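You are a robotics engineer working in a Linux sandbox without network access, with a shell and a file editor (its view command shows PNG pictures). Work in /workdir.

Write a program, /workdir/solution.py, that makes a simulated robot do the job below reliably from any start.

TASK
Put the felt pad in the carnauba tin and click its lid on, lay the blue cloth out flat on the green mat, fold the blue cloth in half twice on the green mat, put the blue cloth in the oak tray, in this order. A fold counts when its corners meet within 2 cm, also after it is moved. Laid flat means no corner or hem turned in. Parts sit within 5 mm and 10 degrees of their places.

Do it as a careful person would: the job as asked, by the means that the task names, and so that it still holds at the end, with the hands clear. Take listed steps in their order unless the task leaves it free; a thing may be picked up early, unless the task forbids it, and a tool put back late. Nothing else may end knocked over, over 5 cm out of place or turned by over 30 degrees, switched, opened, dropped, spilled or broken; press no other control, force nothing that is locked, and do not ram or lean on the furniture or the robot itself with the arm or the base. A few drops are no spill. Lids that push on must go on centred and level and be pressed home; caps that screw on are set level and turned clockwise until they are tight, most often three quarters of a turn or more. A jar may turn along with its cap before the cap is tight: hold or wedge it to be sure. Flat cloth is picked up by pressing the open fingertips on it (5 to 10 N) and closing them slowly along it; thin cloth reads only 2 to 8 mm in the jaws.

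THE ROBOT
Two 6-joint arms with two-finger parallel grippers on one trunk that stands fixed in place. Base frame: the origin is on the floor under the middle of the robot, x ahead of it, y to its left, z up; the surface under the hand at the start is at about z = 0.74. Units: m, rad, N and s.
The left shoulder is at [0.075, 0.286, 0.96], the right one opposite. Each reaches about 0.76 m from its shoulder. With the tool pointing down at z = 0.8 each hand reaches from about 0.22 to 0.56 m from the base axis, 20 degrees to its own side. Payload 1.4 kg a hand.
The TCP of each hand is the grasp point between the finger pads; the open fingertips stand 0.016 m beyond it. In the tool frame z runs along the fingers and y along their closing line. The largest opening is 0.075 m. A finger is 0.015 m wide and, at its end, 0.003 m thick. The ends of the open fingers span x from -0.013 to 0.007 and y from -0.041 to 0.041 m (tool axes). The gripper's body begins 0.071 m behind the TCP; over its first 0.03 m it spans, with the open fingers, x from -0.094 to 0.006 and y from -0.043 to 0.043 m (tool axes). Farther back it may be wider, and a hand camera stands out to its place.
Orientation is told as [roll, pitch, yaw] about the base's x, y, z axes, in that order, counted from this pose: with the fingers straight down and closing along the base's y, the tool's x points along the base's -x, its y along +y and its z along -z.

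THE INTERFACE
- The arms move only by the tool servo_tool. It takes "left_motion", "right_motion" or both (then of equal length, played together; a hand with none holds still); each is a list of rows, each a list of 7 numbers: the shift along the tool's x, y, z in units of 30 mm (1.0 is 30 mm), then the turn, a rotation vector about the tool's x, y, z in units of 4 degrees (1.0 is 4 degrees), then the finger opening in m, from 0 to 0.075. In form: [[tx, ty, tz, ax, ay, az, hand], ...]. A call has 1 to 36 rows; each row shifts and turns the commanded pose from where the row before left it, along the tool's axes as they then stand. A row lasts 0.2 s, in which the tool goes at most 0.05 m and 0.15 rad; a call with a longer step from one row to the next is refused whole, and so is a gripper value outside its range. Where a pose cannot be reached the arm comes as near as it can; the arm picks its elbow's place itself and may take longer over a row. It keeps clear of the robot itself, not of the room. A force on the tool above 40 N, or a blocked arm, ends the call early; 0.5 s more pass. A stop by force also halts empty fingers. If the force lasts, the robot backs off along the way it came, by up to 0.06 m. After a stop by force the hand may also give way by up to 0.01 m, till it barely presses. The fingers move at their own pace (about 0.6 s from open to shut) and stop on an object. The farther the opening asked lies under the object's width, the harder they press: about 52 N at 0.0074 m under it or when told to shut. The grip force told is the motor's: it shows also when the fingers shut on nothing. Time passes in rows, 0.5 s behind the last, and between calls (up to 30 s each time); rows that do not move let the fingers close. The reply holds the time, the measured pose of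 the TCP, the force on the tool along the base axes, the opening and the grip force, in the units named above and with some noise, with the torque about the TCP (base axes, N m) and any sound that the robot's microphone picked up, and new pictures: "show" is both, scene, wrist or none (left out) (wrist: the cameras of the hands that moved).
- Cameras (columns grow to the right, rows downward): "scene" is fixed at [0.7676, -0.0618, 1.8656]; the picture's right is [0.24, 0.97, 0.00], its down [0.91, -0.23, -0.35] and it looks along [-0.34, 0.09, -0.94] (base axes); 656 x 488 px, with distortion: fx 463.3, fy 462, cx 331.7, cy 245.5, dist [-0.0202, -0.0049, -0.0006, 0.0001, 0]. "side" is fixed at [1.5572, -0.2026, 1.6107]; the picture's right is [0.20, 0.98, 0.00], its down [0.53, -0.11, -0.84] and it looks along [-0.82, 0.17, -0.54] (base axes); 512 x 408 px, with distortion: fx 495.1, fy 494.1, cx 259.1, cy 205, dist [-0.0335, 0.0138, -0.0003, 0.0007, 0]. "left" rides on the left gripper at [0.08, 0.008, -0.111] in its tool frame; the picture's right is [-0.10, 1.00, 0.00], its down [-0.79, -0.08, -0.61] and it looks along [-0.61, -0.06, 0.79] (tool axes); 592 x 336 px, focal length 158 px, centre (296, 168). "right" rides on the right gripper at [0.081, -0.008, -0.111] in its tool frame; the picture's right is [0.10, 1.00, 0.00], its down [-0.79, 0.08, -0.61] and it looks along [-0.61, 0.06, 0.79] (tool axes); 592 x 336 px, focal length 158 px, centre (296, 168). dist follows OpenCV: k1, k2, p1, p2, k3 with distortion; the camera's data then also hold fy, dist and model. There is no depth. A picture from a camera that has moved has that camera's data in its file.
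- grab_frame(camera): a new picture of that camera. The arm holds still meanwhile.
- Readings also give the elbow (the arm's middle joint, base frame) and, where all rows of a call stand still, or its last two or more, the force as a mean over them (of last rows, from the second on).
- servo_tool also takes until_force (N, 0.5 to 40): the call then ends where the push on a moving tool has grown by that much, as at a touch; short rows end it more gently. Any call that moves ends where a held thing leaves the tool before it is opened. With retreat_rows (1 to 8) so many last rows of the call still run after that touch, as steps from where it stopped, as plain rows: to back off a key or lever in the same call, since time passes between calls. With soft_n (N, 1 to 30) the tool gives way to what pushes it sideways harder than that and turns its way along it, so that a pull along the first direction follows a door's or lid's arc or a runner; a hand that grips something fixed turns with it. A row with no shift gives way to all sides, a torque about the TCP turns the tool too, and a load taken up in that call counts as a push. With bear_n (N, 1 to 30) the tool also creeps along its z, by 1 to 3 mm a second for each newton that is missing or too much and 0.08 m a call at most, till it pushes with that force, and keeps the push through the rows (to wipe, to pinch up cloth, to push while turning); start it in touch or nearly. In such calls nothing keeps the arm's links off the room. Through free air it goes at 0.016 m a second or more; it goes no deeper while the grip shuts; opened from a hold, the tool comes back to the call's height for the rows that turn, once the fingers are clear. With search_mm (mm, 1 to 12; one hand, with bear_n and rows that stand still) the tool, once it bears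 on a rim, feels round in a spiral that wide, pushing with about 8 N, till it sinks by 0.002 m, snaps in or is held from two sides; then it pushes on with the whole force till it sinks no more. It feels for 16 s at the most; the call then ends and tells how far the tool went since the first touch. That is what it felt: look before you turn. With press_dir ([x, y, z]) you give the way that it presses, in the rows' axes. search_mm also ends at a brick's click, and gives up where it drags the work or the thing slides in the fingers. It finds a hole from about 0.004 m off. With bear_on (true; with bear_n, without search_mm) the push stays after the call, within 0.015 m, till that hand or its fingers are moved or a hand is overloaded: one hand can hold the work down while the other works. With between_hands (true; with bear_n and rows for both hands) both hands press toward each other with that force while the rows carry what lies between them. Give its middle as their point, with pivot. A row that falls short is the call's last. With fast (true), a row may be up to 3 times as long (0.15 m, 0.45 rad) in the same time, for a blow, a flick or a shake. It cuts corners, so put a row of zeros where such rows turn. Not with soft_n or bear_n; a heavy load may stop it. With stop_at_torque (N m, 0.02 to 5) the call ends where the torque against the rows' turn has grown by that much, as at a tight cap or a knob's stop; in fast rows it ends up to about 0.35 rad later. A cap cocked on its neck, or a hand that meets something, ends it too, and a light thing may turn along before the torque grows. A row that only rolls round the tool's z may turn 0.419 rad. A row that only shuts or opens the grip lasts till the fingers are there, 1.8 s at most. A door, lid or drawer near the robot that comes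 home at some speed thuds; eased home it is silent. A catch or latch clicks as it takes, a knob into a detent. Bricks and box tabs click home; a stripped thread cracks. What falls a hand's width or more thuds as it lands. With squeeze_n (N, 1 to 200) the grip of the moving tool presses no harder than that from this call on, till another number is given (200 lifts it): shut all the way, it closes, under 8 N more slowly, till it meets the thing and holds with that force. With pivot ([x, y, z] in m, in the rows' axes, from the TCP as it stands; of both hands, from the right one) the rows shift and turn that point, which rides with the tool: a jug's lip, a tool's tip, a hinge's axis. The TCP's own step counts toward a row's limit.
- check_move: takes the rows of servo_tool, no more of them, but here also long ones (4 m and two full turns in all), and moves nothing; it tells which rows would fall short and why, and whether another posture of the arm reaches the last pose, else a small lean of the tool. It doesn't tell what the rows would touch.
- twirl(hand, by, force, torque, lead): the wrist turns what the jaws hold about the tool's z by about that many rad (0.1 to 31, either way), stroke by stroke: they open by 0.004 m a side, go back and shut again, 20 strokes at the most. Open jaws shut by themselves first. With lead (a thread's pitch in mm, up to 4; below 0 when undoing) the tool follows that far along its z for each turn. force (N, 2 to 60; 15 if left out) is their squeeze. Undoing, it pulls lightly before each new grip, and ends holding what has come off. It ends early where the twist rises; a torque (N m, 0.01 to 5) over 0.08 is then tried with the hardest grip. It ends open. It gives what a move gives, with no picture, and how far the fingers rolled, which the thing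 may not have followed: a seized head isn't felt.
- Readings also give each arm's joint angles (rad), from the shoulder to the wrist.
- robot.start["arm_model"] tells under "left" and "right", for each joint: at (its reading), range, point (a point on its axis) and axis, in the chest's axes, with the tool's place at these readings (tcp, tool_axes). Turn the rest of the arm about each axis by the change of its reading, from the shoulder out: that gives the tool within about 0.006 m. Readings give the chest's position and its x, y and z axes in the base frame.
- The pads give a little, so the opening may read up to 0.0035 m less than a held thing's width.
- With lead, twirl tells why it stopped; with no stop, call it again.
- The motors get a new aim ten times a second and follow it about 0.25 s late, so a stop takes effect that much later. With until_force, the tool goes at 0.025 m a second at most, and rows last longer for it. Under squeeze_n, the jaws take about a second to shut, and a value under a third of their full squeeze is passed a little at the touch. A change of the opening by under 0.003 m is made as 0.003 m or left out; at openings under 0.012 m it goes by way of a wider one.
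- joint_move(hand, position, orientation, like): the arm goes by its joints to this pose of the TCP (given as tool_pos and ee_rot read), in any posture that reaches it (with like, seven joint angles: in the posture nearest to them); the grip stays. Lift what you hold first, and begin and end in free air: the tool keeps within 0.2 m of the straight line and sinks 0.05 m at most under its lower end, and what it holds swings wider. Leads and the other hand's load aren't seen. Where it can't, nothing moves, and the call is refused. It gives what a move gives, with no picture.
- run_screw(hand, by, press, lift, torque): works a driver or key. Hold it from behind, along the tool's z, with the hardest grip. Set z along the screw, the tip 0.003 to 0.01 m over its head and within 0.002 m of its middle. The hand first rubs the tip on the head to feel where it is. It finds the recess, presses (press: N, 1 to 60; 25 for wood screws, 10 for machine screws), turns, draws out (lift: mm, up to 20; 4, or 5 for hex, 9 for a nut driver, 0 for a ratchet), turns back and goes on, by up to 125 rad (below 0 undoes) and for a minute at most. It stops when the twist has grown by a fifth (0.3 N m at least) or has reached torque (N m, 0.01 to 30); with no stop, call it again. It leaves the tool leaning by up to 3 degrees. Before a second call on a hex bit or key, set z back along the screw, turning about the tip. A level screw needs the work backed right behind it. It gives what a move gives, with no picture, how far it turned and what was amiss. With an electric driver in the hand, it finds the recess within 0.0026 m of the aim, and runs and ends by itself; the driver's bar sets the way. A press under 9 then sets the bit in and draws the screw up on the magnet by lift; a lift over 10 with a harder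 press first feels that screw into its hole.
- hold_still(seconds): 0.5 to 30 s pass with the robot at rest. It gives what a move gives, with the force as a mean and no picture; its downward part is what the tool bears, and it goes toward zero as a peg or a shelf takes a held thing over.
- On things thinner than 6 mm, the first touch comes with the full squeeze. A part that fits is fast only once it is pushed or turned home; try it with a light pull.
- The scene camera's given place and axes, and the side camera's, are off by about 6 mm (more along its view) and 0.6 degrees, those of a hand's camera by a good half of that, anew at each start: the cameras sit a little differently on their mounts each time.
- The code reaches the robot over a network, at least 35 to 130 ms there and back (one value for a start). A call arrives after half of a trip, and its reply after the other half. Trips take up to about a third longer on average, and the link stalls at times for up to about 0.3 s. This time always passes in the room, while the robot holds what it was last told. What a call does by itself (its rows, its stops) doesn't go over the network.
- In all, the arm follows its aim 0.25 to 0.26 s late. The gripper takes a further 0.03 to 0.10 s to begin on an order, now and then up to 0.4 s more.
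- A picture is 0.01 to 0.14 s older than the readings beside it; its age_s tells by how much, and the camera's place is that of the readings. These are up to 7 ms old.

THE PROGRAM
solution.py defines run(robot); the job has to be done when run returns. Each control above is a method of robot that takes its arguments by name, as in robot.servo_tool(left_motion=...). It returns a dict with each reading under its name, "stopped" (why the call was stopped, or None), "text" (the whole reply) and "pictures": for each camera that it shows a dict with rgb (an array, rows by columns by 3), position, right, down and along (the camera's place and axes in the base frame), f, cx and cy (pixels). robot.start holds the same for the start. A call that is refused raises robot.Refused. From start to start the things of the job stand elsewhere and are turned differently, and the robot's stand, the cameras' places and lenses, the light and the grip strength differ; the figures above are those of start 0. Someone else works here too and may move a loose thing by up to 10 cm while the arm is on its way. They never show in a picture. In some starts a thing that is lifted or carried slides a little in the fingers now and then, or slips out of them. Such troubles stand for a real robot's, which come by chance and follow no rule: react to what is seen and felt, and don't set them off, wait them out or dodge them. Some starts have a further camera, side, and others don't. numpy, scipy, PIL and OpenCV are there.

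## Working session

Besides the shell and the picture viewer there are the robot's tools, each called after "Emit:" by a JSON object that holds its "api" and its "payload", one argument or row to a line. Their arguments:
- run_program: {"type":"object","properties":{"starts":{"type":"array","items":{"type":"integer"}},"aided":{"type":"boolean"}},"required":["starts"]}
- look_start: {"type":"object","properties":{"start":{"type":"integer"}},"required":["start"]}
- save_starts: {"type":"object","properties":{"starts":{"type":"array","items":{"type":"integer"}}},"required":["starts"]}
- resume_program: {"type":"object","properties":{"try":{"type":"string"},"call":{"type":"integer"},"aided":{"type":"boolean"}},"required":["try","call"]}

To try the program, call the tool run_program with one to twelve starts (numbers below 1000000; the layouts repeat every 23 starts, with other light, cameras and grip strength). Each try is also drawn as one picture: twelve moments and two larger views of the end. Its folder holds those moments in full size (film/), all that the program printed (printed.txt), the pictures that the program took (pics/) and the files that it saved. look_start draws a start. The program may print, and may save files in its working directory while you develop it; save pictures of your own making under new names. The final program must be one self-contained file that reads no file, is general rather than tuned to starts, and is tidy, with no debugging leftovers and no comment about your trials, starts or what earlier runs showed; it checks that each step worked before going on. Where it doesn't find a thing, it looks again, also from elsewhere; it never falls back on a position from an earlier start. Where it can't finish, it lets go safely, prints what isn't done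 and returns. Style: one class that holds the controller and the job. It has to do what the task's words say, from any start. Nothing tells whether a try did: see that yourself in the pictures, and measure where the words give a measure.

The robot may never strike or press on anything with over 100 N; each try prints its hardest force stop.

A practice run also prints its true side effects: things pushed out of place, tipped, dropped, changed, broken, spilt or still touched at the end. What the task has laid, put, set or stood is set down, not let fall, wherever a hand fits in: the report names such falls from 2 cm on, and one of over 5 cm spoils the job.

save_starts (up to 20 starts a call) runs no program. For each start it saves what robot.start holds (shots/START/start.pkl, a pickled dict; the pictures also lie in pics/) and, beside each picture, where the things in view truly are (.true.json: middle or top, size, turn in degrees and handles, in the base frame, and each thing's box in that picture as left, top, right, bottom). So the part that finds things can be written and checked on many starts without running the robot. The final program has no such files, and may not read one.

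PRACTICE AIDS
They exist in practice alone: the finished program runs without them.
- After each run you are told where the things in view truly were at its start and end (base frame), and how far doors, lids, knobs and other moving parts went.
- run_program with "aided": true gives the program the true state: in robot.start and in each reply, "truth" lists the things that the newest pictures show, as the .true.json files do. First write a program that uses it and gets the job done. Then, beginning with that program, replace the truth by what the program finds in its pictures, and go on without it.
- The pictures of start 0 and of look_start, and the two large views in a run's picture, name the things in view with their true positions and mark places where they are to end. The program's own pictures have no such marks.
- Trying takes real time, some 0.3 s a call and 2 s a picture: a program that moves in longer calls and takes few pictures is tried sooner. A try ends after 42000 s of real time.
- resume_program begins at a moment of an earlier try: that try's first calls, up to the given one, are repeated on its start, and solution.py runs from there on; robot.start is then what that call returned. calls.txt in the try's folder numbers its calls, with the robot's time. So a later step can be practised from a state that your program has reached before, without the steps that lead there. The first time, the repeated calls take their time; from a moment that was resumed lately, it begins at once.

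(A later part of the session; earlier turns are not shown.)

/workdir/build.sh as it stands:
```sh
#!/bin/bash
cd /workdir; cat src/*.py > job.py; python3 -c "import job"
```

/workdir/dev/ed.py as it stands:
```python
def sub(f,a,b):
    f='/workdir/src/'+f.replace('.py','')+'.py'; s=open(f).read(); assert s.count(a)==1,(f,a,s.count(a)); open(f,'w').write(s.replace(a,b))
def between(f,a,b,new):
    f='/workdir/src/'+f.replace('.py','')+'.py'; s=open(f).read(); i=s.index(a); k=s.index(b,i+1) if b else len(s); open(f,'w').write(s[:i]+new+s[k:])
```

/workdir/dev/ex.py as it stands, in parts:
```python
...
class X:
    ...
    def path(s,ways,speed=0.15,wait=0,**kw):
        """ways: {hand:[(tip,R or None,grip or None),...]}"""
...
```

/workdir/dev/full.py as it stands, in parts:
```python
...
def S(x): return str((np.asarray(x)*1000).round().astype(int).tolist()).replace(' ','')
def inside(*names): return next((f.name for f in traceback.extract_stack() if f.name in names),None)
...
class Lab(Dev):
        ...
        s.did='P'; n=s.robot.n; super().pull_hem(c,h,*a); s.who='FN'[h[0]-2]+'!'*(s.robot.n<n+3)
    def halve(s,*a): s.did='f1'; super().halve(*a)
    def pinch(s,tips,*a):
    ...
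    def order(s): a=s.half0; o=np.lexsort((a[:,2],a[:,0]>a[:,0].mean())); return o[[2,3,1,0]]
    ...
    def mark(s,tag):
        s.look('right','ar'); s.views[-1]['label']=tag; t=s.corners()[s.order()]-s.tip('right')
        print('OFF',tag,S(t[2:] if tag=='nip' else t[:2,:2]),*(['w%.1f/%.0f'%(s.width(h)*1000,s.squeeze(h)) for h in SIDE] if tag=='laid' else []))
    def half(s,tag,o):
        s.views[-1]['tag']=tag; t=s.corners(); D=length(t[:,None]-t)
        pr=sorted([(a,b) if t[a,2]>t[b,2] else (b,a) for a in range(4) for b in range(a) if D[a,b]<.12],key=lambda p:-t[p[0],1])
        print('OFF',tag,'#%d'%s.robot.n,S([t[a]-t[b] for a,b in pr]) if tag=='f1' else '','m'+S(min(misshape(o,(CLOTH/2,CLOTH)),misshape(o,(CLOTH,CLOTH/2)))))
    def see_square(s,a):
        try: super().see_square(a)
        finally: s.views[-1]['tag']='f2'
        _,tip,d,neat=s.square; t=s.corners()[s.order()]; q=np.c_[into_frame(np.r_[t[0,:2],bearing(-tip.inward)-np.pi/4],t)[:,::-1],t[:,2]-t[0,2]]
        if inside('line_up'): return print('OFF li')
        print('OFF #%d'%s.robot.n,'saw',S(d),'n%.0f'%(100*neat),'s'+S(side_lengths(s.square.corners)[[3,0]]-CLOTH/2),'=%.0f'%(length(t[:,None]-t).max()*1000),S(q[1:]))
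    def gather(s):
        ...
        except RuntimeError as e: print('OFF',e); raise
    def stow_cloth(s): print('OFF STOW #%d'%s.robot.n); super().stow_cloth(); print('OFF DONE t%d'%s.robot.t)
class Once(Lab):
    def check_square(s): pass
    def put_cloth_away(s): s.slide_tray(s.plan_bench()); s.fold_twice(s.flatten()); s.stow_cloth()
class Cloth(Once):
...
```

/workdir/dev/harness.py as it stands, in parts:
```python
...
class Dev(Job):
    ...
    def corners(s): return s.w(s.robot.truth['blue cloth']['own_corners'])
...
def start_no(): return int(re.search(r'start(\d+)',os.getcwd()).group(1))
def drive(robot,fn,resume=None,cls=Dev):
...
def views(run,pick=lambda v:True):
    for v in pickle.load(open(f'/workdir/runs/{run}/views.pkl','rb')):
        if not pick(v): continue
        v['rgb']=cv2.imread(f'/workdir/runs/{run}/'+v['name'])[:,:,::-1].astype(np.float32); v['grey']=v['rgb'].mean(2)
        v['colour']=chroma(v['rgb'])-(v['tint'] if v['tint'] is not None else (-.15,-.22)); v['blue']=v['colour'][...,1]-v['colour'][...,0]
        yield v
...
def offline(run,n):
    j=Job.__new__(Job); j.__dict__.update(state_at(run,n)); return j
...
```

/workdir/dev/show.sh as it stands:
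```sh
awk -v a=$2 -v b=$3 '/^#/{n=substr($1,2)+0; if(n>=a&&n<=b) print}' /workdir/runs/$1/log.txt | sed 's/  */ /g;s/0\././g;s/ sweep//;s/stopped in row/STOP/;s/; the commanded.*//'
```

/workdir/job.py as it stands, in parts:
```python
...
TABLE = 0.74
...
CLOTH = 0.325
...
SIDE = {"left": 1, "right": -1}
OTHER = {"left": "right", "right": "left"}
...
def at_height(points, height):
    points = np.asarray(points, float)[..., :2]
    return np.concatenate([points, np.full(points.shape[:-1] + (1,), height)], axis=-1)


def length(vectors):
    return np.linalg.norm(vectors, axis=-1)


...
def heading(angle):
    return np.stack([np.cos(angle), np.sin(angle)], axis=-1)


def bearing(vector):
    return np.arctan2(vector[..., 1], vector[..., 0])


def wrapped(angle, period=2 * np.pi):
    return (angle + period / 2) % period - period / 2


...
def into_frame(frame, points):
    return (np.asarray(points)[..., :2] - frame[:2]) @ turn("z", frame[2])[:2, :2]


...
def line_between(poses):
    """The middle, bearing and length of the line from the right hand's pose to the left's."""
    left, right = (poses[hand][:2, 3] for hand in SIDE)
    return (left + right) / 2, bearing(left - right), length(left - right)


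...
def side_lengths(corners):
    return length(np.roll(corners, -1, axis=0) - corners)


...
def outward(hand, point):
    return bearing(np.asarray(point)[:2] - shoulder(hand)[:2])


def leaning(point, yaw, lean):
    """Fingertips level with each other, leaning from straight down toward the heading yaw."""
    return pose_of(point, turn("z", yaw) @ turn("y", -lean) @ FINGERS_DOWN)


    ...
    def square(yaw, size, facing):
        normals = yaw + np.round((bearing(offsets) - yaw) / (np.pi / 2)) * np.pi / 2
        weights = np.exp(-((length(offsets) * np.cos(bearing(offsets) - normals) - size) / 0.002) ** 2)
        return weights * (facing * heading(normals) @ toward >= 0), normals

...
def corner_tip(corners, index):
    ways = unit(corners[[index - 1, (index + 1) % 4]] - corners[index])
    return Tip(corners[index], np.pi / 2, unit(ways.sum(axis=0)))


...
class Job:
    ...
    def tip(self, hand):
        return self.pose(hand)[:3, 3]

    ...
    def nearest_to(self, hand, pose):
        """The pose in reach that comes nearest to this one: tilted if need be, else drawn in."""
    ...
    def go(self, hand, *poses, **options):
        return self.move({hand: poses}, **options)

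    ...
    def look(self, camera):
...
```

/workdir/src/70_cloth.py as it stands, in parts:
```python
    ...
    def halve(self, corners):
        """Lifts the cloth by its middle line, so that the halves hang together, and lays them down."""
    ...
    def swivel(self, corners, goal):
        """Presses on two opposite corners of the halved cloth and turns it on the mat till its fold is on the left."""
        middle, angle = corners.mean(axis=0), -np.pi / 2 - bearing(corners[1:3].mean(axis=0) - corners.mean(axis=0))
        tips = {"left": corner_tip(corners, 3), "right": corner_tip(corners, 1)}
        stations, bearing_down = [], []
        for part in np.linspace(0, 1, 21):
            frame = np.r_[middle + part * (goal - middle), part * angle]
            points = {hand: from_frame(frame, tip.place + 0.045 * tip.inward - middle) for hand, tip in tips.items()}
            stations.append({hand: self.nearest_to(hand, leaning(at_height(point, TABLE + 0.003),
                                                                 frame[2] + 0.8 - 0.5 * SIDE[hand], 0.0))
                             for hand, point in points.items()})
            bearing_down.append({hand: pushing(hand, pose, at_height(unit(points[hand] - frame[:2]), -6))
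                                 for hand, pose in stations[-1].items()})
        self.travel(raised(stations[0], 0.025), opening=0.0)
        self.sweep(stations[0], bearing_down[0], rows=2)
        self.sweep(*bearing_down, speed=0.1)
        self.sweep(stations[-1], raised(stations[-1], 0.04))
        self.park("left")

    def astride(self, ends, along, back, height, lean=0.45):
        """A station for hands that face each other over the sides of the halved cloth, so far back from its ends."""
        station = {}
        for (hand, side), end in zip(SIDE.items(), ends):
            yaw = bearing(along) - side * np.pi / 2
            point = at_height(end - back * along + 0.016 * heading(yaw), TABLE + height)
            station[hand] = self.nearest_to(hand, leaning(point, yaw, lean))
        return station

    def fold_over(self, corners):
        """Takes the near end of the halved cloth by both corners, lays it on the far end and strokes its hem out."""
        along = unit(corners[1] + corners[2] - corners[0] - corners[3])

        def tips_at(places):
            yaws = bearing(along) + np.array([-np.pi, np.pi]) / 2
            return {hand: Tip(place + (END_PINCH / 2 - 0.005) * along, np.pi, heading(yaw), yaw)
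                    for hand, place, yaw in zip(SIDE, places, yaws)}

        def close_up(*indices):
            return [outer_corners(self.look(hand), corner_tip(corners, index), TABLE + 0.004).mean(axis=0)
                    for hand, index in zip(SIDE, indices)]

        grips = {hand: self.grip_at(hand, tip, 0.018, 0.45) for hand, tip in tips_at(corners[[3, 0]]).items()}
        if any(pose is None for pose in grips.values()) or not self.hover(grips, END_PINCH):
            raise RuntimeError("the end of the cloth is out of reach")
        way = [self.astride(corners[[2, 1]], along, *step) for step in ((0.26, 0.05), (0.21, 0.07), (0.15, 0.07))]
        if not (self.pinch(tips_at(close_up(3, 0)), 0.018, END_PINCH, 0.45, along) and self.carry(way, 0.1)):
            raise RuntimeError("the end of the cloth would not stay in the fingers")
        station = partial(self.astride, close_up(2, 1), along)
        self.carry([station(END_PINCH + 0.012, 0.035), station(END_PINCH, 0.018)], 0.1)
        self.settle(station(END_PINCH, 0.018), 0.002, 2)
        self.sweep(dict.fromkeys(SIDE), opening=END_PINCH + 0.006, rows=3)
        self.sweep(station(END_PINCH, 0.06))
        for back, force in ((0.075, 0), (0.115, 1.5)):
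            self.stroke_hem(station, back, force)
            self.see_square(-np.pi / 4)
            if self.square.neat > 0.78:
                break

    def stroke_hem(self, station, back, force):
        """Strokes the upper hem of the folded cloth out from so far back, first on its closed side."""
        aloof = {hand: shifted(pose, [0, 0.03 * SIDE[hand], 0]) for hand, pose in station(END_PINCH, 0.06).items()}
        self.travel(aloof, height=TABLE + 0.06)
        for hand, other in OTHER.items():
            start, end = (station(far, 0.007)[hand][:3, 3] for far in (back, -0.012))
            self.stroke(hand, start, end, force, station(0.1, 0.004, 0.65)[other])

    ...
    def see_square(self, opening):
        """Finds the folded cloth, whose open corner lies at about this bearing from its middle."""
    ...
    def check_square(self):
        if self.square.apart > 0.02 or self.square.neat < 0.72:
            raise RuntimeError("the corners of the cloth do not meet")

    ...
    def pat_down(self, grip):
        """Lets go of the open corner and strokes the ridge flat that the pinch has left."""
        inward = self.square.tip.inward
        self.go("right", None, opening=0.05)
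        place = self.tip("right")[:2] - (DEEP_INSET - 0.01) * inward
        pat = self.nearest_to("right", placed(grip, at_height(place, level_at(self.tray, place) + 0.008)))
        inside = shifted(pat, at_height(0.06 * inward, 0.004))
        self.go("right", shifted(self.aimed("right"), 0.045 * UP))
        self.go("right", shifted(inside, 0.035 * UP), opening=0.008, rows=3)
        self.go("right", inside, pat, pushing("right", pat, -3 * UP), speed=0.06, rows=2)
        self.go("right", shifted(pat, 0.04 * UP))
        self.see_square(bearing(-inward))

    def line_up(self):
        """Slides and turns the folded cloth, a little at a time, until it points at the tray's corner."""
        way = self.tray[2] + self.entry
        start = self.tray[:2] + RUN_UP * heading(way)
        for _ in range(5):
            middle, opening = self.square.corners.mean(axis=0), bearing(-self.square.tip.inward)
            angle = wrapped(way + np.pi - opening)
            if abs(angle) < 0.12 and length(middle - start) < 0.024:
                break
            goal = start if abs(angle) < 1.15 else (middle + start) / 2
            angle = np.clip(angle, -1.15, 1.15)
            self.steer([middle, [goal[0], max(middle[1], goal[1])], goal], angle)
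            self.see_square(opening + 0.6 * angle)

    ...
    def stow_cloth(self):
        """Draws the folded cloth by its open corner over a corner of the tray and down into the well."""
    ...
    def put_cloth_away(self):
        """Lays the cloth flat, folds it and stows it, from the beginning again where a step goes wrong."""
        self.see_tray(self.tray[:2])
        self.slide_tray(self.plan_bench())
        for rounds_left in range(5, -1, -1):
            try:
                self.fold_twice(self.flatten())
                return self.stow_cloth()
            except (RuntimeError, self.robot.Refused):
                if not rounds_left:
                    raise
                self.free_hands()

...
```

View /workdir/view/m.png

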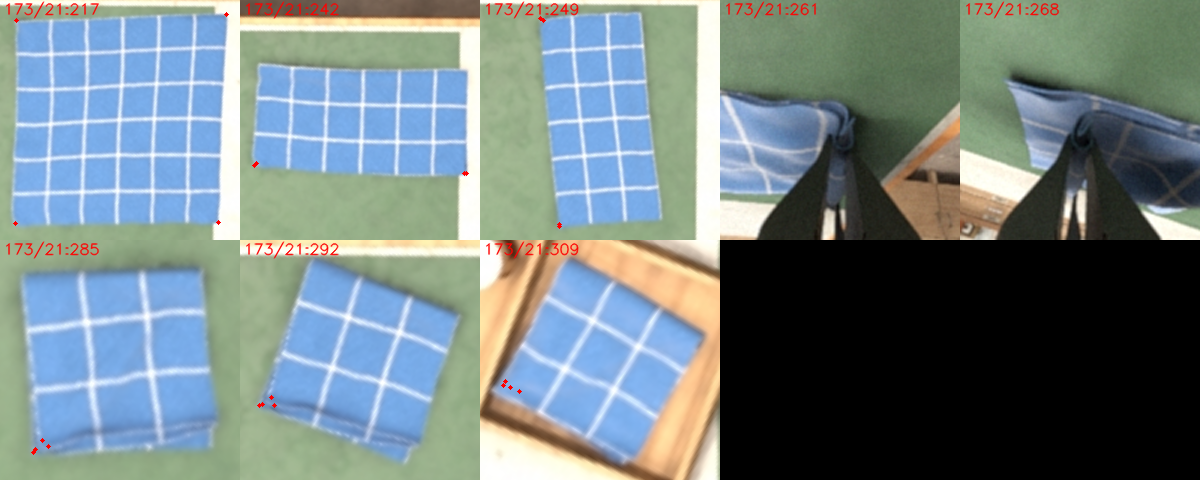

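```bash
cd /workdir; grep -n "def swivel" -A22 src_old_167/70_cloth.py; cat dev/ga.py | head -60; sh dev/show.sh 173_start21 250 309 | cut -c1-130
```

```text
284:    def swivel(self, corners, goal):
285-        """Presses on two opposite corners of the halved cloth and turns it on the mat, till its fold lies on the right."""
286-        middle, angle = corners.mean(axis=0), np.pi / 2 - bearing(corners[1:3].mean(axis=0) - corners.mean(axis=0))
287-        tips = {"left": corner_tip(corners, 2), "right": corner_tip(corners, 0)}
288-        stations, bearing_down = [], []
289-        for part in np.linspace(0, 1, 21):
290-            frame = np.r_[middle + part * (goal - middle), part * angle]
291-            points = {hand: from_frame(frame, tip.place + 0.045 * tip.inward - middle) for hand, tip in tips.items()}
292-            stations.append({hand: self.nearest_to(hand, leaning(at_height(point, TABLE + 0.003),
293-                                                                 frame[2] - 0.8 - 0.5 * SIDE[hand], 0.0))
294-                             for hand, point in points.items()})
295-            bearing_down.append({hand: pushing(hand, pose, at_height(unit(points[hand] - frame[:2]), -6))
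296-                                 for hand, pose in stations[-1].items()})
297-        self.travel(raised(stations[0], 0.025), opening=0.0)
298-        self.sweep(stations[0], bearing_down[0], rows=2)
299-        self.sweep(*bearing_down, speed=0.1)
300-        self.sweep(stations[-1], raised(stations[-1], 0.04))
301-        self.park("left")
302-
303-    def fold_over(self, corners, opening=0.05):
304-        """Takes the near end of the halved cloth by both corners, lays it on the far end and strokes its hem out."""
305-        along = unit(corners[1] + corners[2] - corners[0] - corners[3])
306-        across = {hand: heading(bearing(along) - side * np.pi / 2) for hand, side in SIDE.items()}
from full import *
class G(Once):
    inset,lead=0.026,2
    def see_square(s,a):
        if s.lead: a+=np.pi
        Once.see_square(s,a)
        if s.lead: s.square=s.square._replace(tip=corner_tip(s.square.corners,2))
    def gather(self):
        tip = self.square.tip
        facing = outward("right", (tip.place + self.tray[:2]) / 2)
        grip = self.grip_at("right", tip._replace(yaw=facing + wrapped(bearing(tip.inward) - facing, np.pi)), self.inset, 0.0)
        self.hover({"right": grip}, OPEN); self.mk('hover',tip)
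        self.rake({"right": grip}, 5, 0.014)
        self.go("right", shifted(grip, 0.001 * UP))
        self.tighten(["right"], 10); self.mk('shut',tip)
        return grip
    def mk(s,tag,tip):
        s.look('right','ar'); s.views[-1]['label']=tag; t=s.corners()[s.order()]; p=s.tip('right')
        print('OFF',tag,S(np.c_[into_frame(np.r_[p[:2],bearing(-tip.inward)],t),t[:,2]-TABLE]),'w%.1f/%.0f'%(s.width('right')*1000,s.squeeze('right')))
    def pat_down(s,g): s.mk('towed',s.square.tip); super().pat_down(g)
    def trial(s):
        s.before=s.corners(); s.see_square(bearing(-s.square.tip.inward)+np.pi*bool(s.lead)); s.line_up(); s.see_square(bearing(-s.square.tip.inward)); s.stow_cloth()
#250 t440+5.5 hover l[.322 .108 .793] F[0 0 0] w5.1 g0 r[ .333 -.132 .792] F[-1 -1 0] w5.1 g0 
#251 t441+1.0 l[.322 .049 .76 ] F[-1 2 1] w5.1 g0 r[ .328 -.072 .759] F[-1 -2 1] w5.1 g0 
#252 t442+1.0 settle l[.322 .048 .756] F[-1 0 -1] w5.1 g0 r[ .329 -.073 .757] F[0 0 0] w5.1 g0 
#255 t443+.9 l[.323 .041 .759] F[ 0 -1 0] w5.1 g0 r[ .333 -.07 .759] F[ 0 -1 0] w5.1 g0 
#256 t444+1.0 settle l[.322 .041 .757] F[0 1 0] w5.1 g0 r[ .333 -.07 .757] F[0 0 0] w5.1 g0 
#257 t445+1.4 l[.323 .04 .745] F[0 0 9] w49.9 g0 r[ .335 -.07 .745] F[-2 -1 11] w49.8 g0 
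#258 t447+2.0 l[.334 .043 .745] F[-3 2 9] w9.7 g13 r[ .348 -.069 .745] F[-2 -1 10] w1.4 g18 
#259 t448+.8 l[.34 .042 .747] F[-1 0 1] w9.4 g10 r[ .351 -.066 .747] F[ 0 -1 2] w1.3 g18 
#260 t449+1.0 l[.339 .043 .756] F[ 0 0 -1] w9.2 g10 r[ .35 -.068 .756] F[-1 -1 -1] w1.3 g18 
#262 t452+3.5 l[.477 .061 .812] F[-2 0 0] w9.2 g10 r[ .485 -.054 .812] F[-4 -1 -1] w1.3 g17 
#265 t455+2.9 l[.569 .074 .76 ] F[-1 0 0] w9.2 g10 r[ .577 -.04 .76 ] F[-2 1 1] w1.4 g18 
#266 t456+1.0 settle l[.568 .075 .757] F[ 1 -2 -1] w9.2 g10 r[ .581 -.04 .76 ] F[-2 0 0] w1.4 g18 
#267 t457+1.0 settle l[.569 .075 .758] F[ 6 -4 -1] w9.2 g10 r[ .58 -.041 .759] F[1 2 0] w1.4 g18 
#269 t473+15.6 l[.569 .085 .755] F[-1 0 -1] w56.2 g0 r[ .583 -.052 .757] F[-1 0 0] w56.3 g0 
#270 t474+1.2 l[.569 .08 .793] F[-1 0 -1] w56.2 g0 r[ .582 -.048 .798] F[5 2 0] w56.3 g0 
#271 t476+1.6 stroke_hem l[.568 .109 .795] F[2 0 0] w56.2 g0 r[ .579 -.075 .797] F[1 0 0] w56.3 g0 
#272 t477+1.2 stroke r[ .531 -.053 .785] F[-4 0 -1] w72.4 g0 
#273 t478+1.5 stroke r[ .53 -.055 .747] F[ 3 0 11] w72.4 g0 
#274 t480+2.0 stroke l[.563 .077 .776] F[1 0 1] w38.2 g0 
#275 t484+3.8 stroke l[.648 .084 .764] F[-1 0 0] w38.2 g0 
#276 t486+2.0 stroke l[.57 .105 .803] F[-5 2 0] w38.2 g0 
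#277 t488+1.8 stroke r[ .578 -.074 .795] F[-2 0 0] w72.4 g0 
#278 t489+1.0 stroke l[.521 .075 .779] F[ 3 -1 -1] w71.8 g0 
#279 t491+2.0 stroke l[.52 .075 .745] F[1 0 9] w71.8 g0 
#280 t493+1.8 stroke r[ .573 -.045 .779] F[1 0 0] w38.4 g0 
#281 t496+3.5 stroke r[ .657 -.037 .764] F[-3 -2 0] w38.4 g0 
#282 t498+1.8 stroke r[ .578 -.077 .793] F[ 2 0 -1] w38.4 g0 
#283 t500+1.6 stroke l[.57 .106 .803] F[-4 1 1] w71.8 g0 
#284 t505+5.4 park l[.183 .549 .98 ] F[1 1 0] w74.7 g0 r[ .182 -.551 .977] F[0 0 0] w75.0 g0 
#287 t511+6.0 steer r[.538 .015 .779] F[ 1 -1 0] w75.0 g0 
#288 t512+1.3 steer r[.535 .01 .746] F[0 1 6] w75.0 g0 
#289 t520+7.2 steer r[ .395 -.096 .745] F[0 2 7] w74.7 g0 
#290 t521+1.0 steer r[ .392 -.097 .781] F[0 0 0] w75.0 g0 
#291 t525+4.2 park r[ .181 -.551 .975] F[1 0 0] w75.0 g0 
#293 t528+3.6 hover r[ .432 -.171 .793] F[-2 0 1] w75.0 g0 
#294 t529+.8 r[ .431 -.171 .761] F[0 0 0] w75.0 g0 
#295 t530+.9 settle r[ .431 -.17 .758] F[0 0 0] w75.0 g0 
#296 t532+1.4 r[ .431 -.171 .741] F[ 0 -1 6] w74.9 g0 
#297 t535+3.3 r[ .437 -.169 .742] F[0 0 5] w13.4 g0 
#298 t536+.8 gather r[ .436 -.168 .742] F[0 0 1] w13.4 g0 
#299 t537+1.0 r[ .436 -.168 .742] F[0 0 2] w7.2 g2 
#300 t538+1.4 r[ .435 -.168 .742] F[0 0 1] w5.5 g5 
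#301 t539+1.3 r[ .434 -.168 .742] F[1 0 0] w4.6 g20 
#302 t546+6.8 r[ .552 -.461 .755] F[-1 0 0] w4.6 g20 
#303 t547+1.3 pat_down r[ .556 -.462 .756] F[-1 1 0] w5.1 g0 
#304 t548+1.0 pat_down r[ .552 -.46 .791] F[-3 2 0] w5.1 g0 
#305 t550+1.3 pat_down r[ .538 -.427 .791] F[ 3 -1 0] w8.1 g0 
#306 t552+2.7 pat_down r[ .563 -.476 .757] F[ 2 -1 2] w8.1 g0 
#307 t554+1.1 pat_down r[ .564 -.477 .79 ] F[ 5 -2 1] w8.1 g0 
#308 t557+3.7 park r[ .183 -.553 .977] F[ 0 -1 0] w75.0 g0 
```

```bash
cd /workdir; for f in runs/16[5-7]_*/log.txt runs/173*/log.txt; do grep -B1 -A1 "OFF laid" $f | grep "^#" | sed 's/  */ /g' | cut -c1-150; done; sed -n 265,271p runs/173_start21/calls.txt | cut -c1-300; ls runs/173_start21
```

```text
#154 t287+1.0 settle l[0.593 0.006 0.76 ] F[-4 1 1] w3.9 g19 r[ 0.588 -0.117 0.76 ] F[-1 1 1] w3.6 g19 
#156 t289+1.9 sweep l[0.594 0.008 0.759] F[0 0 0] w55.7 g0 r[ 0.589 -0.12 0.757] F[-2 0 0] w55.7 g0 
#258 t450+1.0 settle l[0.543 0.052 0.758] F[-2 0 0] w6.1 g9 
#260 t452+1.5 sweep l[0.542 0.055 0.754] F[0 0 0] w65.7 g0 r[ 0.531 -0.075 0.756] F[1 0 0] w65.5 g0 
#213 t346+1.2 settle l[ 0.534 -0.016 0.761] F[-8 -9 1] w12.2 g33 r[ 0.54 -0.114 0.757] F[ 5 9 -2] w12.2 g37 
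#215 t347+1.8 sweep l[0.562 0.027 0.76 ] F[-1 0 0] w66.3 g0 r[ 0.53 -0.141 0.753] F[ 1 0 -1] w66.0 g0 
#233 t380+0.9 settle l[0.576 0.049 0.755] F[ 1 -4 0] w3.7 g13 r[ 0.566 -0.071 0.753] F[ 5 3 -1] w9.2 g8 
#235 t382+1.9 sweep l[0.58 0.065 0.753] F[ 1 -1 1] w65.5 g0 r[ 0.566 -0.084 0.752] F[ 0 1 -1] w66.2 g0 
#248 t421+0.9 settle l[0.631 0.023 0.758] F[-1 -1 0] w4.2 g25 r[ 0.631 -0.102 0.759] F[0 0 0] w3.8 g21 
#250 t427+6.5 sweep l[0.639 0.028 0.761] F[0 1 1] w66.2 g0 r[ 0.631 -0.109 0.756] F[-1 0 0] w65.9 g0 
#299 t520+0.9 settle l[0.594 0.007 0.76 ] F[-1 -1 1] w3.6 g14 r[ 0.587 -0.113 0.757] F[2 1 0] w3.6 g14 
#301 t521+1.5 sweep l[0.596 0.011 0.758] F[0 0 0] w55.4 g0 r[ 0.588 -0.118 0.757] F[ 0 0 -1] w55.4 g0 
#222 t365+1.0 settle l[0.583 0.042 0.757] F[ 1 -1 1] w11.6 g29 r[ 0.58 -0.071 0.759] F[0 1 0] w3.8 g14 
#224 t367+1.8 sweep l[0.583 0.042 0.757] F[0 1 0] w55.6 g0 r[ 0.578 -0.074 0.756] F[-1 0 0] w55.8 g0 
#408 t743+1.0 settle r[ 0.564 -0.076 0.758] F[-2 0 0] w3.4 g14 
#410 t749+6.5 sweep l[0.569 0.034 0.758] F[1 0 2] w65.7 g0 r[ 0.564 -0.076 0.756] F[-1 0 0] w66.4 g0 
#254 t447+1.0 settle l[0.534 0.05 0.758] F[-3 -3 -1] w4.2 g60 r[ 0.53 -0.068 0.757] F[2 4 1] w4.2 g21 
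#256 t449+2.2 sweep l[0.534 0.069 0.752] F[-2 0 0] w66.1 g0 r[ 0.528 -0.084 0.754] F[ 0 0 -1] w66.1 g0 
#267 t457+1.0 settle l[0.569 0.075 0.758] F[ 6 -4 -1] w9.2 g10 r[ 0.58 -0.041 0.759] F[1 2 0] w10.4 g18 
#269 t473+15.6 sweep l[0.569 0.085 0.755] F[-1 0 -1] w56.2 g0 r[ 0.583 -0.052 0.757] F[-1 0 0] w56.3 g0 
265 455.3 s servo_tool
266 456.3 s servo_tool
267 457.3 s servo_tool
268 457.4 s grab_frame
269 472.9 s servo_tool
270 474.1 s servo_tool
271 475.7 s servo_tool
calls.txt
film
film.png
job_used.py
log.txt
pics
printed.txt
solution.py
states.pkl
v
views.pkl
```

```bash
cd /workdir/dev && cat > e.py <<'E'
from ed import *
f='70_cloth.py'
sub(f,'''        middle, angle = corners.mean(axis=0), -np.pi / 2 - bearing(corners[1:3].mean(axis=0) - corners.mean(axis=0))
        tips = {"left": corner_tip(corners, 3), "right": corner_tip(corners, 1)}
''','''        sign = SIDE[self.open_side]
        middle, angle = corners.mean(axis=0), sign * np.pi / 2 - bearing(corners[1:3].mean(axis=0) - corners.mean(axis=0))
        tips = {"left": corner_tip(corners, 2 + (sign < 0)), "right": corner_tip(corners, 0 + (sign < 0))}
''')
sub(f,'frame[2] + 0.8 - 0.5 * SIDE[hand]','frame[2] - 0.8 * sign - 0.5 * SIDE[hand]')
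between(f,'    def astride(self','    def fold_over(self','''    def astride(self, ends, along, back, height, lean=0.45):
        """A station for hands that face each other over the sides of the halved cloth, so far back from its ends.

        They stay a little closer than at their grips, so that neither tugs the cloth aside on letting go.
        """
        yaws = {hand: bearing(along) - side * np.pi / 2 for hand, side in SIDE.items()}
        spare = (ends[1] - ends[0]) @ heading(yaws["left"]) - line_between(self.grips)[2] + 0.004
        station = {}
        for (hand, yaw), end in zip(yaws.items(), ends):
            inset = 0.016 if hand == self.open_side else spare - 0.016
            point = at_height(end - back * along + inset * heading(yaw), TABLE + height)
            station[hand] = self.nearest_to(hand, leaning(point, yaw, lean))
        return station

''')
sub(f,'self.see_square(-np.pi / 4)','self.see_square(SIDE[self.open_side] * np.pi / 4)')
sub(f,'        for hand, other in OTHER.items():\n            start, end = (station','        for hand, other in list(OTHER.items())[::-SIDE[self.open_side]]:\n            start, end = (station')
sub(f,'''        tip = self.square.tip
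        facing = outward("right", (tip.place''','''        tip = self.leading()
        facing = outward("right", (tip.place''')
sub(f,'''        inward = self.square.tip.inward
        self.go("right", None, opening=0.05)''','''        inward = self.leading().inward
        self.go("right", None, opening=0.05)''')
sub(f,'self.see_square(bearing(-inward))','self.see_square(bearing(-self.square.tip.inward))')
sub(f,'angle = wrapped(way + np.pi - opening)','angle = wrapped(way - bearing(self.leading().inward))')
sub(f,'    def gather(self):','''    open_side = "right"

    def leading(self):
        return self.square.tip if self.open_side == "right" else corner_tip(self.square.corners, 2)

    def gather(self):''')
sub(f,'''        if self.square.apart > 0.02 or self.square.neat < 0.72:''','''        oversize = side_lengths(self.square.corners)[[3, 0]].max() - CLOTH / 2
        if self.square.apart > 0.02 or self.square.neat < 0.7 or oversize > 0.013:''')
sub(f,'for rounds_left in range(5, -1, -1)','for rounds_left in range(11, -1, -1)')
E
python e.py; cd ..; ./build.sh; python - <<'E'
s=open('/workdir/dev/full.py').read()
s=s.replace('''    def half(s,tag,o):''','''    def layers(s,tag):
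        s.look(s.open_side,'st'); t=s.corners()[s.order()]; print('OFF',tag,S((t[2:]-t[:2].mean(0))*[1,SIDE[s.open_side],1]))
    def stroke_hem(s,st,back,f):
        if not f: s.layers('rel')
        super().stroke_hem(st,back,f)
    def stroke(s,h,*a):
        super().stroke(h,*a)
        if inside('stroke_hem') and h!=s.open_side: s.layers('st')
    def half(s,tag,o):''')
s=s.replace("s.look('right','ar'); s.views[-1]['label']=tag; t=s.corners()[s.order()]-s.tip('right')","s.look(s.open_side,'ar'); s.views[-1]['label']=tag; t=(s.corners()[s.order()]-s.tip(s.open_side))*[1,SIDE[s.open_side],1]")
s=s.replace("into_frame(np.r_[t[0,:2],bearing(-tip.inward)-np.pi/4],t)[:,::-1]","into_frame(np.r_[t[0,:2],bearing(-tip.inward)-np.pi/4],t)[:,::SIDE[s.open_side]]")
s=s.replace("if inside('line_up'): return print('OFF li')","if inside('line_up'): return print('OFF li',S(length(t[:,None,:2]-t[:,:2]).max()))")
s=s.replace("'=%.0f'%(length(t[:,None]-t).max()*1000)","'=%.0f/%.0f'%(length(t[:,None,:2]-t[:,:2]).max()*1000,length(t[:,None]-t).max()*1000)")
s=s.replace("def stow_cloth(s): print('OFF STOW #%d'%s.robot.n); super().stow_cloth(); print('OFF DONE t%d'%s.robot.t)","""def stow_cloth(s):
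        print('OFF STOW')
        try: super().stow_cloth(); print('OFF DONE t%d'%s.robot.t)
        except RuntimeError as e: print('OFF',e); raise""")
s=s.replace("s.did='f1'; super().halve(*a)","super().halve(*a); s.did='f1'")
open('/workdir/dev/full.py','w').write(s)
E
cat dev/of.py; cat > solution.py <<'E'
import sys; sys.path.insert(0,'/workdir/dev')
from full import *
class X(Lab):
    cap=1250
    open_side='left' if start_no()%2 else 'right'
def run(robot): drive(robot,lambda j: j.run(),cls=X)
E
python - <<'E'
import sys; sys.path.insert(0,'/workdir/dev')
from full import *
j=offline('173_start21',262)
for side in SIDE:
    j.open_side=side
    st=j.astride(np.array([[.63,.1],[.635,-.06]]),np.array([1.,0]),.05,.018); print({h:p[:3,3] for h,p in st.items()})
E
```

```text
import sys,glob,os
for a in sys.argv[1:]:
  for p in sorted(glob.glob(f'/workdir/runs/{a}' if '_' in a else f'/workdir/runs/{a}_*'),key=lambda p:int(p.split('start')[1])):
    r=os.path.basename(p); print(r[:3]+'/'+r.split('start')[1],' | '.join(l[4:].strip() for l in open(p+'/log.txt') if l.startswith(('OFF','RESULT EXC','Stopped'))).replace('| NL','\n   '))
{'left': array([0.58 , 0.084, 0.758]), 'right': array([ 0.585, -0.024,  0.758])}
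{'left': array([0.58 , 0.064, 0.758]), 'right': array([ 0.585, -0.044,  0.758])}
```

Emit:
{"api": "run_program", "payload": {
  "starts": [1,2,3,6,9,12,13,15,17,18,20,22],
  "aided": true
}}

```text
start 1: the program ran to its end; ended at 1343 s after 697 calls; force stops 1, the hardest at 41 N; side effects: none; picture: runs/174_start1/film.png
truly, at the start (base frame, m): felt pad middle [0.47, -0.484, 0.757], turned -41.0 degrees; carnauba tin lid middle [0.431, -0.628, 0.765], turned -131.0 degrees; blue cloth middle [0.507, 0.168, 0.761], its own corners [[0.46, 0.208, 0.741], [0.419, 0.128, 0.759], [0.609, 0.141, 0.741], [0.541, 0.289, 0.741]], 24% lying open; green mat top [0.52, -0.13, 0.74], turned -90.0 degrees; oak tray top [0.499, -0.48, 0.748], turned -41.0 degrees; carnauba wax tin middle [0.359, -0.566, 0.769], turned -41.0 degrees; oak tray middle [0.472, -0.512, 0.756], turned -41.0 degrees
truly, at the end (base frame, m): felt pad middle [0.361, -0.566, 0.777], turned -59.0 degrees; carnauba tin lid middle [0.36, -0.566, 0.787], turned -74.0 degrees; blue cloth middle [0.615, -0.071, 0.744], its own corners [[0.713, -0.021, 0.757], [0.719, -0.038, 0.741], [0.723, -0.049, 0.741], [0.691, -0.013, 0.757]], 27% lying open; green mat top [0.52, -0.13, 0.74], turned -90.0 degrees; oak tray top [0.499, -0.48, 0.748], turned -41.0 degrees; carnauba wax tin middle [0.36, -0.566, 0.769], turned -42.0 degrees; oak tray middle [0.472, -0.512, 0.756], turned -41.0 degrees
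EXC Exception('cap') real 4647 cpu 22

start 2: the program ran to its end; ended at 569 s after 300 calls; force stops 0; side effects: none; picture: runs/174_start2/film.png
truly, at the start (base frame, m): felt pad middle [0.4, -0.487, 0.757], turned -152.0 degrees; carnauba tin lid middle [0.28, -0.398, 0.765], turned 118.0 degrees; blue cloth middle [0.446, 0.201, 0.76], its own corners [[0.408, 0.254, 0.741], [0.347, 0.184, 0.757], [0.532, 0.161, 0.741], [0.526, 0.308, 0.741]], 24% lying open; green mat top [0.42, -0.18, 0.74], turned -90.0 degrees; oak tray top [0.392, -0.515, 0.748], turned -152.0 degrees; carnauba wax tin middle [0.364, -0.354, 0.769], turned -152.0 degrees; oak tray middle [0.373, -0.478, 0.756], turned -152.0 degrees
truly, at the end (base frame, m): felt pad middle [0.365, -0.361, 0.777], turned -135.0 degrees; carnauba tin lid middle [0.365, -0.361, 0.787], turned 134.0 degrees; blue cloth middle [0.405, -0.533, 0.754], its own corners [[0.377, -0.643, 0.759], [0.371, -0.63, 0.765], [0.367, -0.637, 0.749], [0.367, -0.636, 0.755]], 25% lying open; green mat top [0.42, -0.18, 0.74], turned -90.0 degrees; oak tray top [0.396, -0.522, 0.748], turned -151.0 degrees; oak tray middle [0.376, -0.485, 0.756], turned -151.0 degrees; carnauba wax tin middle [0.365, -0.361, 0.769], turned -154.0 degrees
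 real 1871 cpu 13

start 3: the program ran to its end; ended at 1273 s after 658 calls; force stops 0; side effects: none; picture: runs/174_start3/film.png
truly, at the start (base frame, m): felt pad middle [0.401, -0.523, 0.757], turned -14.0 degrees; carnauba tin lid middle [0.433, -0.668, 0.765], turned -104.0 degrees; blue cloth middle [0.461, 0.138, 0.758], its own corners [[0.41, 0.177, 0.741], [0.369, 0.083, 0.746], [0.565, 0.102, 0.741], [0.507, 0.263, 0.741]], 27% lying open; green mat top [0.42, -0.18, 0.74], turned -90.0 degrees; oak tray top [0.426, -0.506, 0.748], turned -14.0 degrees; carnauba wax tin middle [0.34, -0.646, 0.769], turned -14.0 degrees; oak tray middle [0.416, -0.547, 0.756], turned -14.0 degrees
truly, at the end (base frame, m): felt pad middle [0.431, -0.646, 0.777], turned -32.0 degrees; carnauba tin lid middle [0.43, -0.648, 0.787], turned -82.0 degrees; blue cloth middle [0.405, 0.162, 0.749], its own corners [[0.471, -0.039, 0.75], [0.444, 0.108, 0.743], [0.38, 0.39, 0.744], [0.341, 0.099, 0.741]], 38% lying open; green mat top [0.42, -0.18, 0.74], turned -90.0 degrees; oak tray top [0.516, -0.508, 0.748], turned -14.0 degrees; carnauba wax tin middle [0.43, -0.648, 0.769], turned -11.0 degrees; oak tray middle [0.505, -0.549, 0.756], turned -14.0 degrees
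EXC Exception('cap') real 4002 cpu 22

start 6: the program ran to its end; ended at 1280 s after 735 calls; force stops 0; side effects: none; picture: runs/174_start6/film.png
truly, at the start (base frame, m): felt pad middle [0.442, -0.314, 0.757], turned 86.0 degrees; carnauba tin lid middle [0.579, -0.257, 0.765], turned -4.0 degrees; blue cloth middle [0.55, 0.362, 0.76], its own corners [[0.511, 0.409, 0.741], [0.453, 0.322, 0.748], [0.643, 0.351, 0.741], [0.58, 0.49, 0.741]], 23% lying open; green mat top [0.47, 0.02, 0.74], turned -90.0 degrees; oak tray top [0.421, -0.293, 0.748], turned 86.0 degrees; oak tray middle [0.463, -0.295, 0.756], turned 86.0 degrees; carnauba wax tin middle [0.574, -0.352, 0.769], turned 86.0 degrees
truly, at the end (base frame, m): felt pad middle [0.537, -0.388, 0.777], turned 85.0 degrees; carnauba tin lid middle [0.537, -0.39, 0.787], turned -13.0 degrees; blue cloth middle [0.531, -0.01, 0.744], its own corners [[0.669, -0.163, 0.741], [0.688, 0.145, 0.745], [0.375, 0.152, 0.741], [0.374, -0.166, 0.741]], 88% lying open; green mat top [0.47, 0.02, 0.74], turned -90.0 degrees; oak tray top [0.383, -0.335, 0.748], turned 88.0 degrees; oak tray middle [0.425, -0.336, 0.756], turned 88.0 degrees; carnauba wax tin middle [0.537, -0.39, 0.769], turned 89.0 degrees
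EXC Exception('cap') real 4243 cpu 20

start 9: the program ran to its end; ended at 1257 s after 662 calls; force stops 0; side effects: none; picture: runs/174_start9/film.png
truly, at the start (base frame, m): felt pad middle [0.369, -0.44, 0.757], turned 124.0 degrees; carnauba tin lid middle [0.442, -0.311, 0.765], turned 34.0 degrees; blue cloth middle [0.417, 0.241, 0.757], its own corners [[0.367, 0.282, 0.741], [0.336, 0.194, 0.741], [0.512, 0.245, 0.741], [0.515, 0.334, 0.741]], 27% lying open; green mat top [0.42, -0.13, 0.74], turned -90.0 degrees; oak tray top [0.339, -0.436, 0.748], turned 124.0 degrees; oak tray middle [0.374, -0.412, 0.756], turned 124.0 degrees; carnauba wax tin middle [0.496, -0.389, 0.769], turned 124.0 degrees
truly, at the end (base frame, m): felt pad middle [0.498, -0.456, 0.777], turned 142.0 degrees; carnauba tin lid middle [0.496, -0.456, 0.787], turned 27.0 degrees; blue cloth middle [0.538, -0.101, 0.743], its own corners [[0.694, 0.052, 0.741], [0.7, -0.24, 0.741], [0.388, -0.255, 0.749], [0.392, 0.062, 0.755]], 92% lying open; green mat top [0.42, -0.13, 0.74], turned -90.0 degrees; oak tray top [0.34, -0.509, 0.748], turned 126.0 degrees; oak tray middle [0.374, -0.484, 0.756], turned 126.0 degrees; carnauba wax tin middle [0.496, -0.456, 0.769], turned 128.0 degrees
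EXC Exception('cap') real 4424 cpu 20

start 12: the program ran to its end; ended at 1286 s after 690 calls; force stops 0; side effects: none; picture: runs/174_start12/film.png
truly, at the start (base frame, m): felt pad middle [0.382, -0.345, 0.757], turned 147.0 degrees; carnauba tin lid middle [0.4, -0.197, 0.765], turned 57.0 degrees; blue cloth middle [0.4, 0.231, 0.76], its own corners [[0.376, 0.287, 0.741], [0.306, 0.224, 0.741], [0.427, 0.244, 0.786], [0.46, 0.341, 0.741]], 21% lying open; green mat top [0.42, -0.08, 0.74], turned -90.0 degrees; oak tray top [0.353, -0.352, 0.748], turned 147.0 degrees; oak tray middle [0.376, -0.317, 0.756], turned 147.0 degrees; carnauba wax tin middle [0.48, -0.248, 0.769], turned 147.0 degrees
truly, at the end (base frame, m): felt pad middle [0.554, -0.371, 0.777], turned 167.0 degrees; carnauba tin lid middle [0.554, -0.371, 0.787], turned 50.0 degrees; blue cloth middle [0.431, -0.039, 0.744], its own corners [[0.59, -0.197, 0.746], [0.574, 0.108, 0.75], [0.296, 0.045, 0.741], [0.304, -0.153, 0.741]], 81% lying open; green mat top [0.42, -0.08, 0.74], turned -90.0 degrees; oak tray top [0.431, -0.48, 0.748], turned 149.0 degrees; oak tray middle [0.452, -0.444, 0.756], turned 149.0 degrees
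EXC Exception('cap') real 4550 cpu 22

start 13: the program ran to its end; ended at 1257 s after 685 calls; force stops 0; side effects: none; picture: runs/174_start13/film.png
truly, at the start (base frame, m): felt pad middle [0.328, -0.411, 0.757], turned -20.0 degrees; carnauba tin lid middle [0.343, -0.559, 0.765], turned -110.0 degrees; blue cloth middle [0.406, 0.218, 0.76], its own corners [[0.371, 0.271, 0.741], [0.316, 0.19, 0.751], [0.481, 0.223, 0.741], [0.467, 0.327, 0.741]], 22% lying open; green mat top [0.42, -0.13, 0.74], turned -90.0 degrees; oak tray top [0.354, -0.397, 0.748], turned -20.0 degrees; oak tray middle [0.34, -0.436, 0.756], turned -20.0 degrees; carnauba wax tin middle [0.254, -0.526, 0.769], turned -20.0 degrees
truly, at the end (base frame, m): felt pad middle [0.388, -0.583, 0.777], turned -46.0 degrees; carnauba tin lid middle [0.387, -0.583, 0.787], turned -88.0 degrees; blue cloth middle [0.394, -0.088, 0.743], its own corners [[0.552, -0.238, 0.748], [0.315, -0.248, 0.748], [0.309, 0.045, 0.748], [0.509, 0.043, 0.742]], 81% lying open; green mat top [0.42, -0.13, 0.74], turned -90.0 degrees; oak tray top [0.484, -0.451, 0.748], turned -19.0 degrees; carnauba wax tin middle [0.387, -0.583, 0.769], turned -19.0 degrees; oak tray middle [0.47, -0.491, 0.756], turned -19.0 degrees
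EXC Exception('cap') real 4434 cpu 21

start 15: the program ran to its end; ended at 1157 s after 646 calls; force stops 1, the hardest at 41 N; side effects: none; picture: runs/174_start15/film.png
truly, at the start (base frame, m): felt pad middle [0.542, -0.405, 0.757], turned 150.0 degrees; carnauba tin lid middle [0.552, -0.257, 0.765], turned 60.0 degrees; blue cloth middle [0.541, 0.337, 0.76], its own corners [[0.52, 0.39, 0.741], [0.455, 0.349, 0.757], [0.607, 0.346, 0.743], [0.605, 0.453, 0.741]], 22% lying open; green mat top [0.52, -0.03, 0.74], turned -90.0 degrees; oak tray top [0.514, -0.415, 0.748], turned 150.0 degrees; oak tray middle [0.535, -0.378, 0.756], turned 150.0 degrees
truly, at the end (base frame, m): felt pad middle [0.633, -0.309, 0.777], turned 168.0 degrees; carnauba tin lid middle [0.635, -0.308, 0.787], turned 42.0 degrees; blue cloth middle [0.521, -0.457, 0.754], its own corners [[0.491, -0.362, 0.778], [0.488, -0.379, 0.776], [0.491, -0.348, 0.753], [0.487, -0.354, 0.753]], 24% lying open; green mat top [0.52, -0.03, 0.74], turned -90.0 degrees; oak tray top [0.514, -0.42, 0.748], turned 151.0 degrees
 real 3965 cpu 22

start 17: the program ran to its end; ended at 1284 s after 733 calls; force stops 2, the hardest at 53 N; side effects: none; picture: runs/174_start17/film.png
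truly, at the start (base frame, m): felt pad middle [0.519, -0.381, 0.757], turned 158.0 degrees; carnauba tin lid middle [0.508, -0.233, 0.765], turned 68.0 degrees; blue cloth middle [0.437, 0.286, 0.759], its own corners [[0.415, 0.345, 0.741], [0.347, 0.279, 0.747], [0.501, 0.28, 0.741], [0.501, 0.408, 0.741]], 22% lying open; green mat top [0.47, -0.08, 0.74], turned -90.0 degrees; oak tray top [0.492, -0.394, 0.748], turned 158.0 degrees; oak tray middle [0.508, -0.355, 0.756], turned 158.0 degrees
truly, at the end (base frame, m): felt pad middle [0.595, -0.349, 0.777], turned 171.0 degrees; carnauba tin lid middle [0.593, -0.348, 0.787], turned 33.0 degrees; blue cloth middle [0.356, 0.003, 0.746], its own corners [[0.428, 0.036, 0.761], [0.285, -0.2, 0.745], [0.499, -0.068, 0.741], [0.387, 0.115, 0.771]], 48% lying open; green mat top [0.47, -0.08, 0.74], turned -90.0 degrees; oak tray top [0.488, -0.475, 0.748], turned 158.0 degrees; oak tray middle [0.504, -0.436, 0.756], turned 158.0 degrees
EXC Exception('cap') real 4752 cpu 20

start 18: the program ran to its end; ended at 1256 s after 689 calls; force stops 1, the hardest at 40 N; side effects: none; picture: runs/174_start18/film.png
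truly, at the start (base frame, m): felt pad middle [0.5, -0.459, 0.757], turned -164.0 degrees; carnauba tin lid middle [0.4, -0.348, 0.765], turned 106.0 degrees; blue cloth middle [0.447, 0.22, 0.759], its own corners [[0.404, 0.268, 0.741], [0.353, 0.187, 0.743], [0.542, 0.179, 0.741], [0.535, 0.324, 0.741]], 27% lying open; green mat top [0.47, -0.13, 0.74], turned -90.0 degrees; oak tray top [0.487, -0.486, 0.748], turned -164.0 degrees; oak tray middle [0.475, -0.445, 0.756], turned -164.0 degrees; carnauba wax tin middle [0.491, -0.322, 0.769], turned -164.0 degrees
truly, at the end (base frame, m): felt pad middle [0.45, -0.364, 0.777], turned -147.0 degrees; carnauba tin lid middle [0.448, -0.364, 0.787], turned 138.0 degrees; blue cloth middle [0.422, -0.404, 0.781], its own corners [[0.481, -0.461, 0.749], [0.505, -0.455, 0.749], [0.514, -0.443, 0.751], [0.492, -0.486, 0.762]], 23% lying open; green mat top [0.47, -0.13, 0.74], turned -90.0 degrees; oak tray top [0.44, -0.528, 0.748], turned -164.0 degrees; oak tray middle [0.429, -0.487, 0.756], turned -164.0 degrees; carnauba wax tin middle [0.448, -0.364, 0.769], turned -163.0 degrees
EXC Exception('cap') real 4049 cpu 22

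start 20: the program ran to its end; ended at 1381 s after 786 calls; force stops 0; side effects: none; picture: runs/174_start20/film.png
truly, at the start (base frame, m): felt pad middle [0.476, -0.414, 0.757], turned -8.0 degrees; carnauba tin lid middle [0.521, -0.556, 0.765], turned -98.0 degrees; blue cloth middle [0.5, 0.167, 0.758], its own corners [[0.441, 0.196, 0.741], [0.417, 0.104, 0.746], [0.614, 0.184, 0.741], [0.529, 0.294, 0.741]], 28% lying open; green mat top [0.52, -0.18, 0.74], turned -90.0 degrees; oak tray top [0.499, -0.395, 0.748], turned -8.0 degrees; carnauba wax tin middle [0.427, -0.542, 0.769], turned -8.0 degrees; oak tray middle [0.493, -0.437, 0.756], turned -8.0 degrees
truly, at the end (base frame, m): felt pad middle [0.521, -0.628, 0.777], turned -24.0 degrees; carnauba tin lid middle [0.521, -0.628, 0.787], turned -73.0 degrees; blue cloth middle [0.616, -0.501, 0.755], its own corners [[0.682, -0.57, 0.755], [0.668, -0.588, 0.77], [0.679, -0.568, 0.784], [0.682, -0.569, 0.774]], 25% lying open; green mat top [0.52, -0.18, 0.74], turned -90.0 degrees; oak tray top [0.587, -0.478, 0.748], turned -6.0 degrees; carnauba wax tin middle [0.521, -0.628, 0.769], turned -6.0 degrees
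EXC Exception('cap') real 4580 cpu 26

start 22: the program ran to its end; ended at 1288 s after 737 calls; force stops 0; side effects: none; picture: runs/174_start22/film.png
truly, at the start (base frame, m): felt pad middle [0.46, -0.38, 0.757], turned 28.0 degrees; carnauba tin lid middle [0.58, -0.468, 0.765], turned -62.0 degrees; blue cloth middle [0.541, 0.28, 0.759], its own corners [[0.508, 0.339, 0.741], [0.457, 0.274, 0.753], [0.629, 0.248, 0.741], [0.631, 0.371, 0.753]], 22% lying open; green mat top [0.52, -0.08, 0.74], turned -90.0 degrees; oak tray top [0.467, -0.351, 0.748], turned 28.0 degrees; carnauba wax tin middle [0.496, -0.512, 0.769], turned 28.0 degrees; oak tray middle [0.487, -0.388, 0.756], turned 28.0 degrees
truly, at the end (base frame, m): felt pad middle [0.501, -0.57, 0.777], turned 14.0 degrees; carnauba tin lid middle [0.5, -0.57, 0.787], turned -51.0 degrees; blue cloth middle [0.654, 0.003, 0.745], its own corners [[0.733, -0.063, 0.758], [0.742, -0.06, 0.744], [0.744, -0.058, 0.744], [0.738, -0.057, 0.755]], 25% lying open; green mat top [0.52, -0.08, 0.74], turned -90.0 degrees; oak tray top [0.469, -0.408, 0.748], turned 28.0 degrees; carnauba wax tin middle [0.5, -0.57, 0.769], turned 29.0 degrees; oak tray middle [0.489, -0.445, 0.756], turned 28.0 degrees
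EXC Exception('cap') real 4261 cpu 23
```

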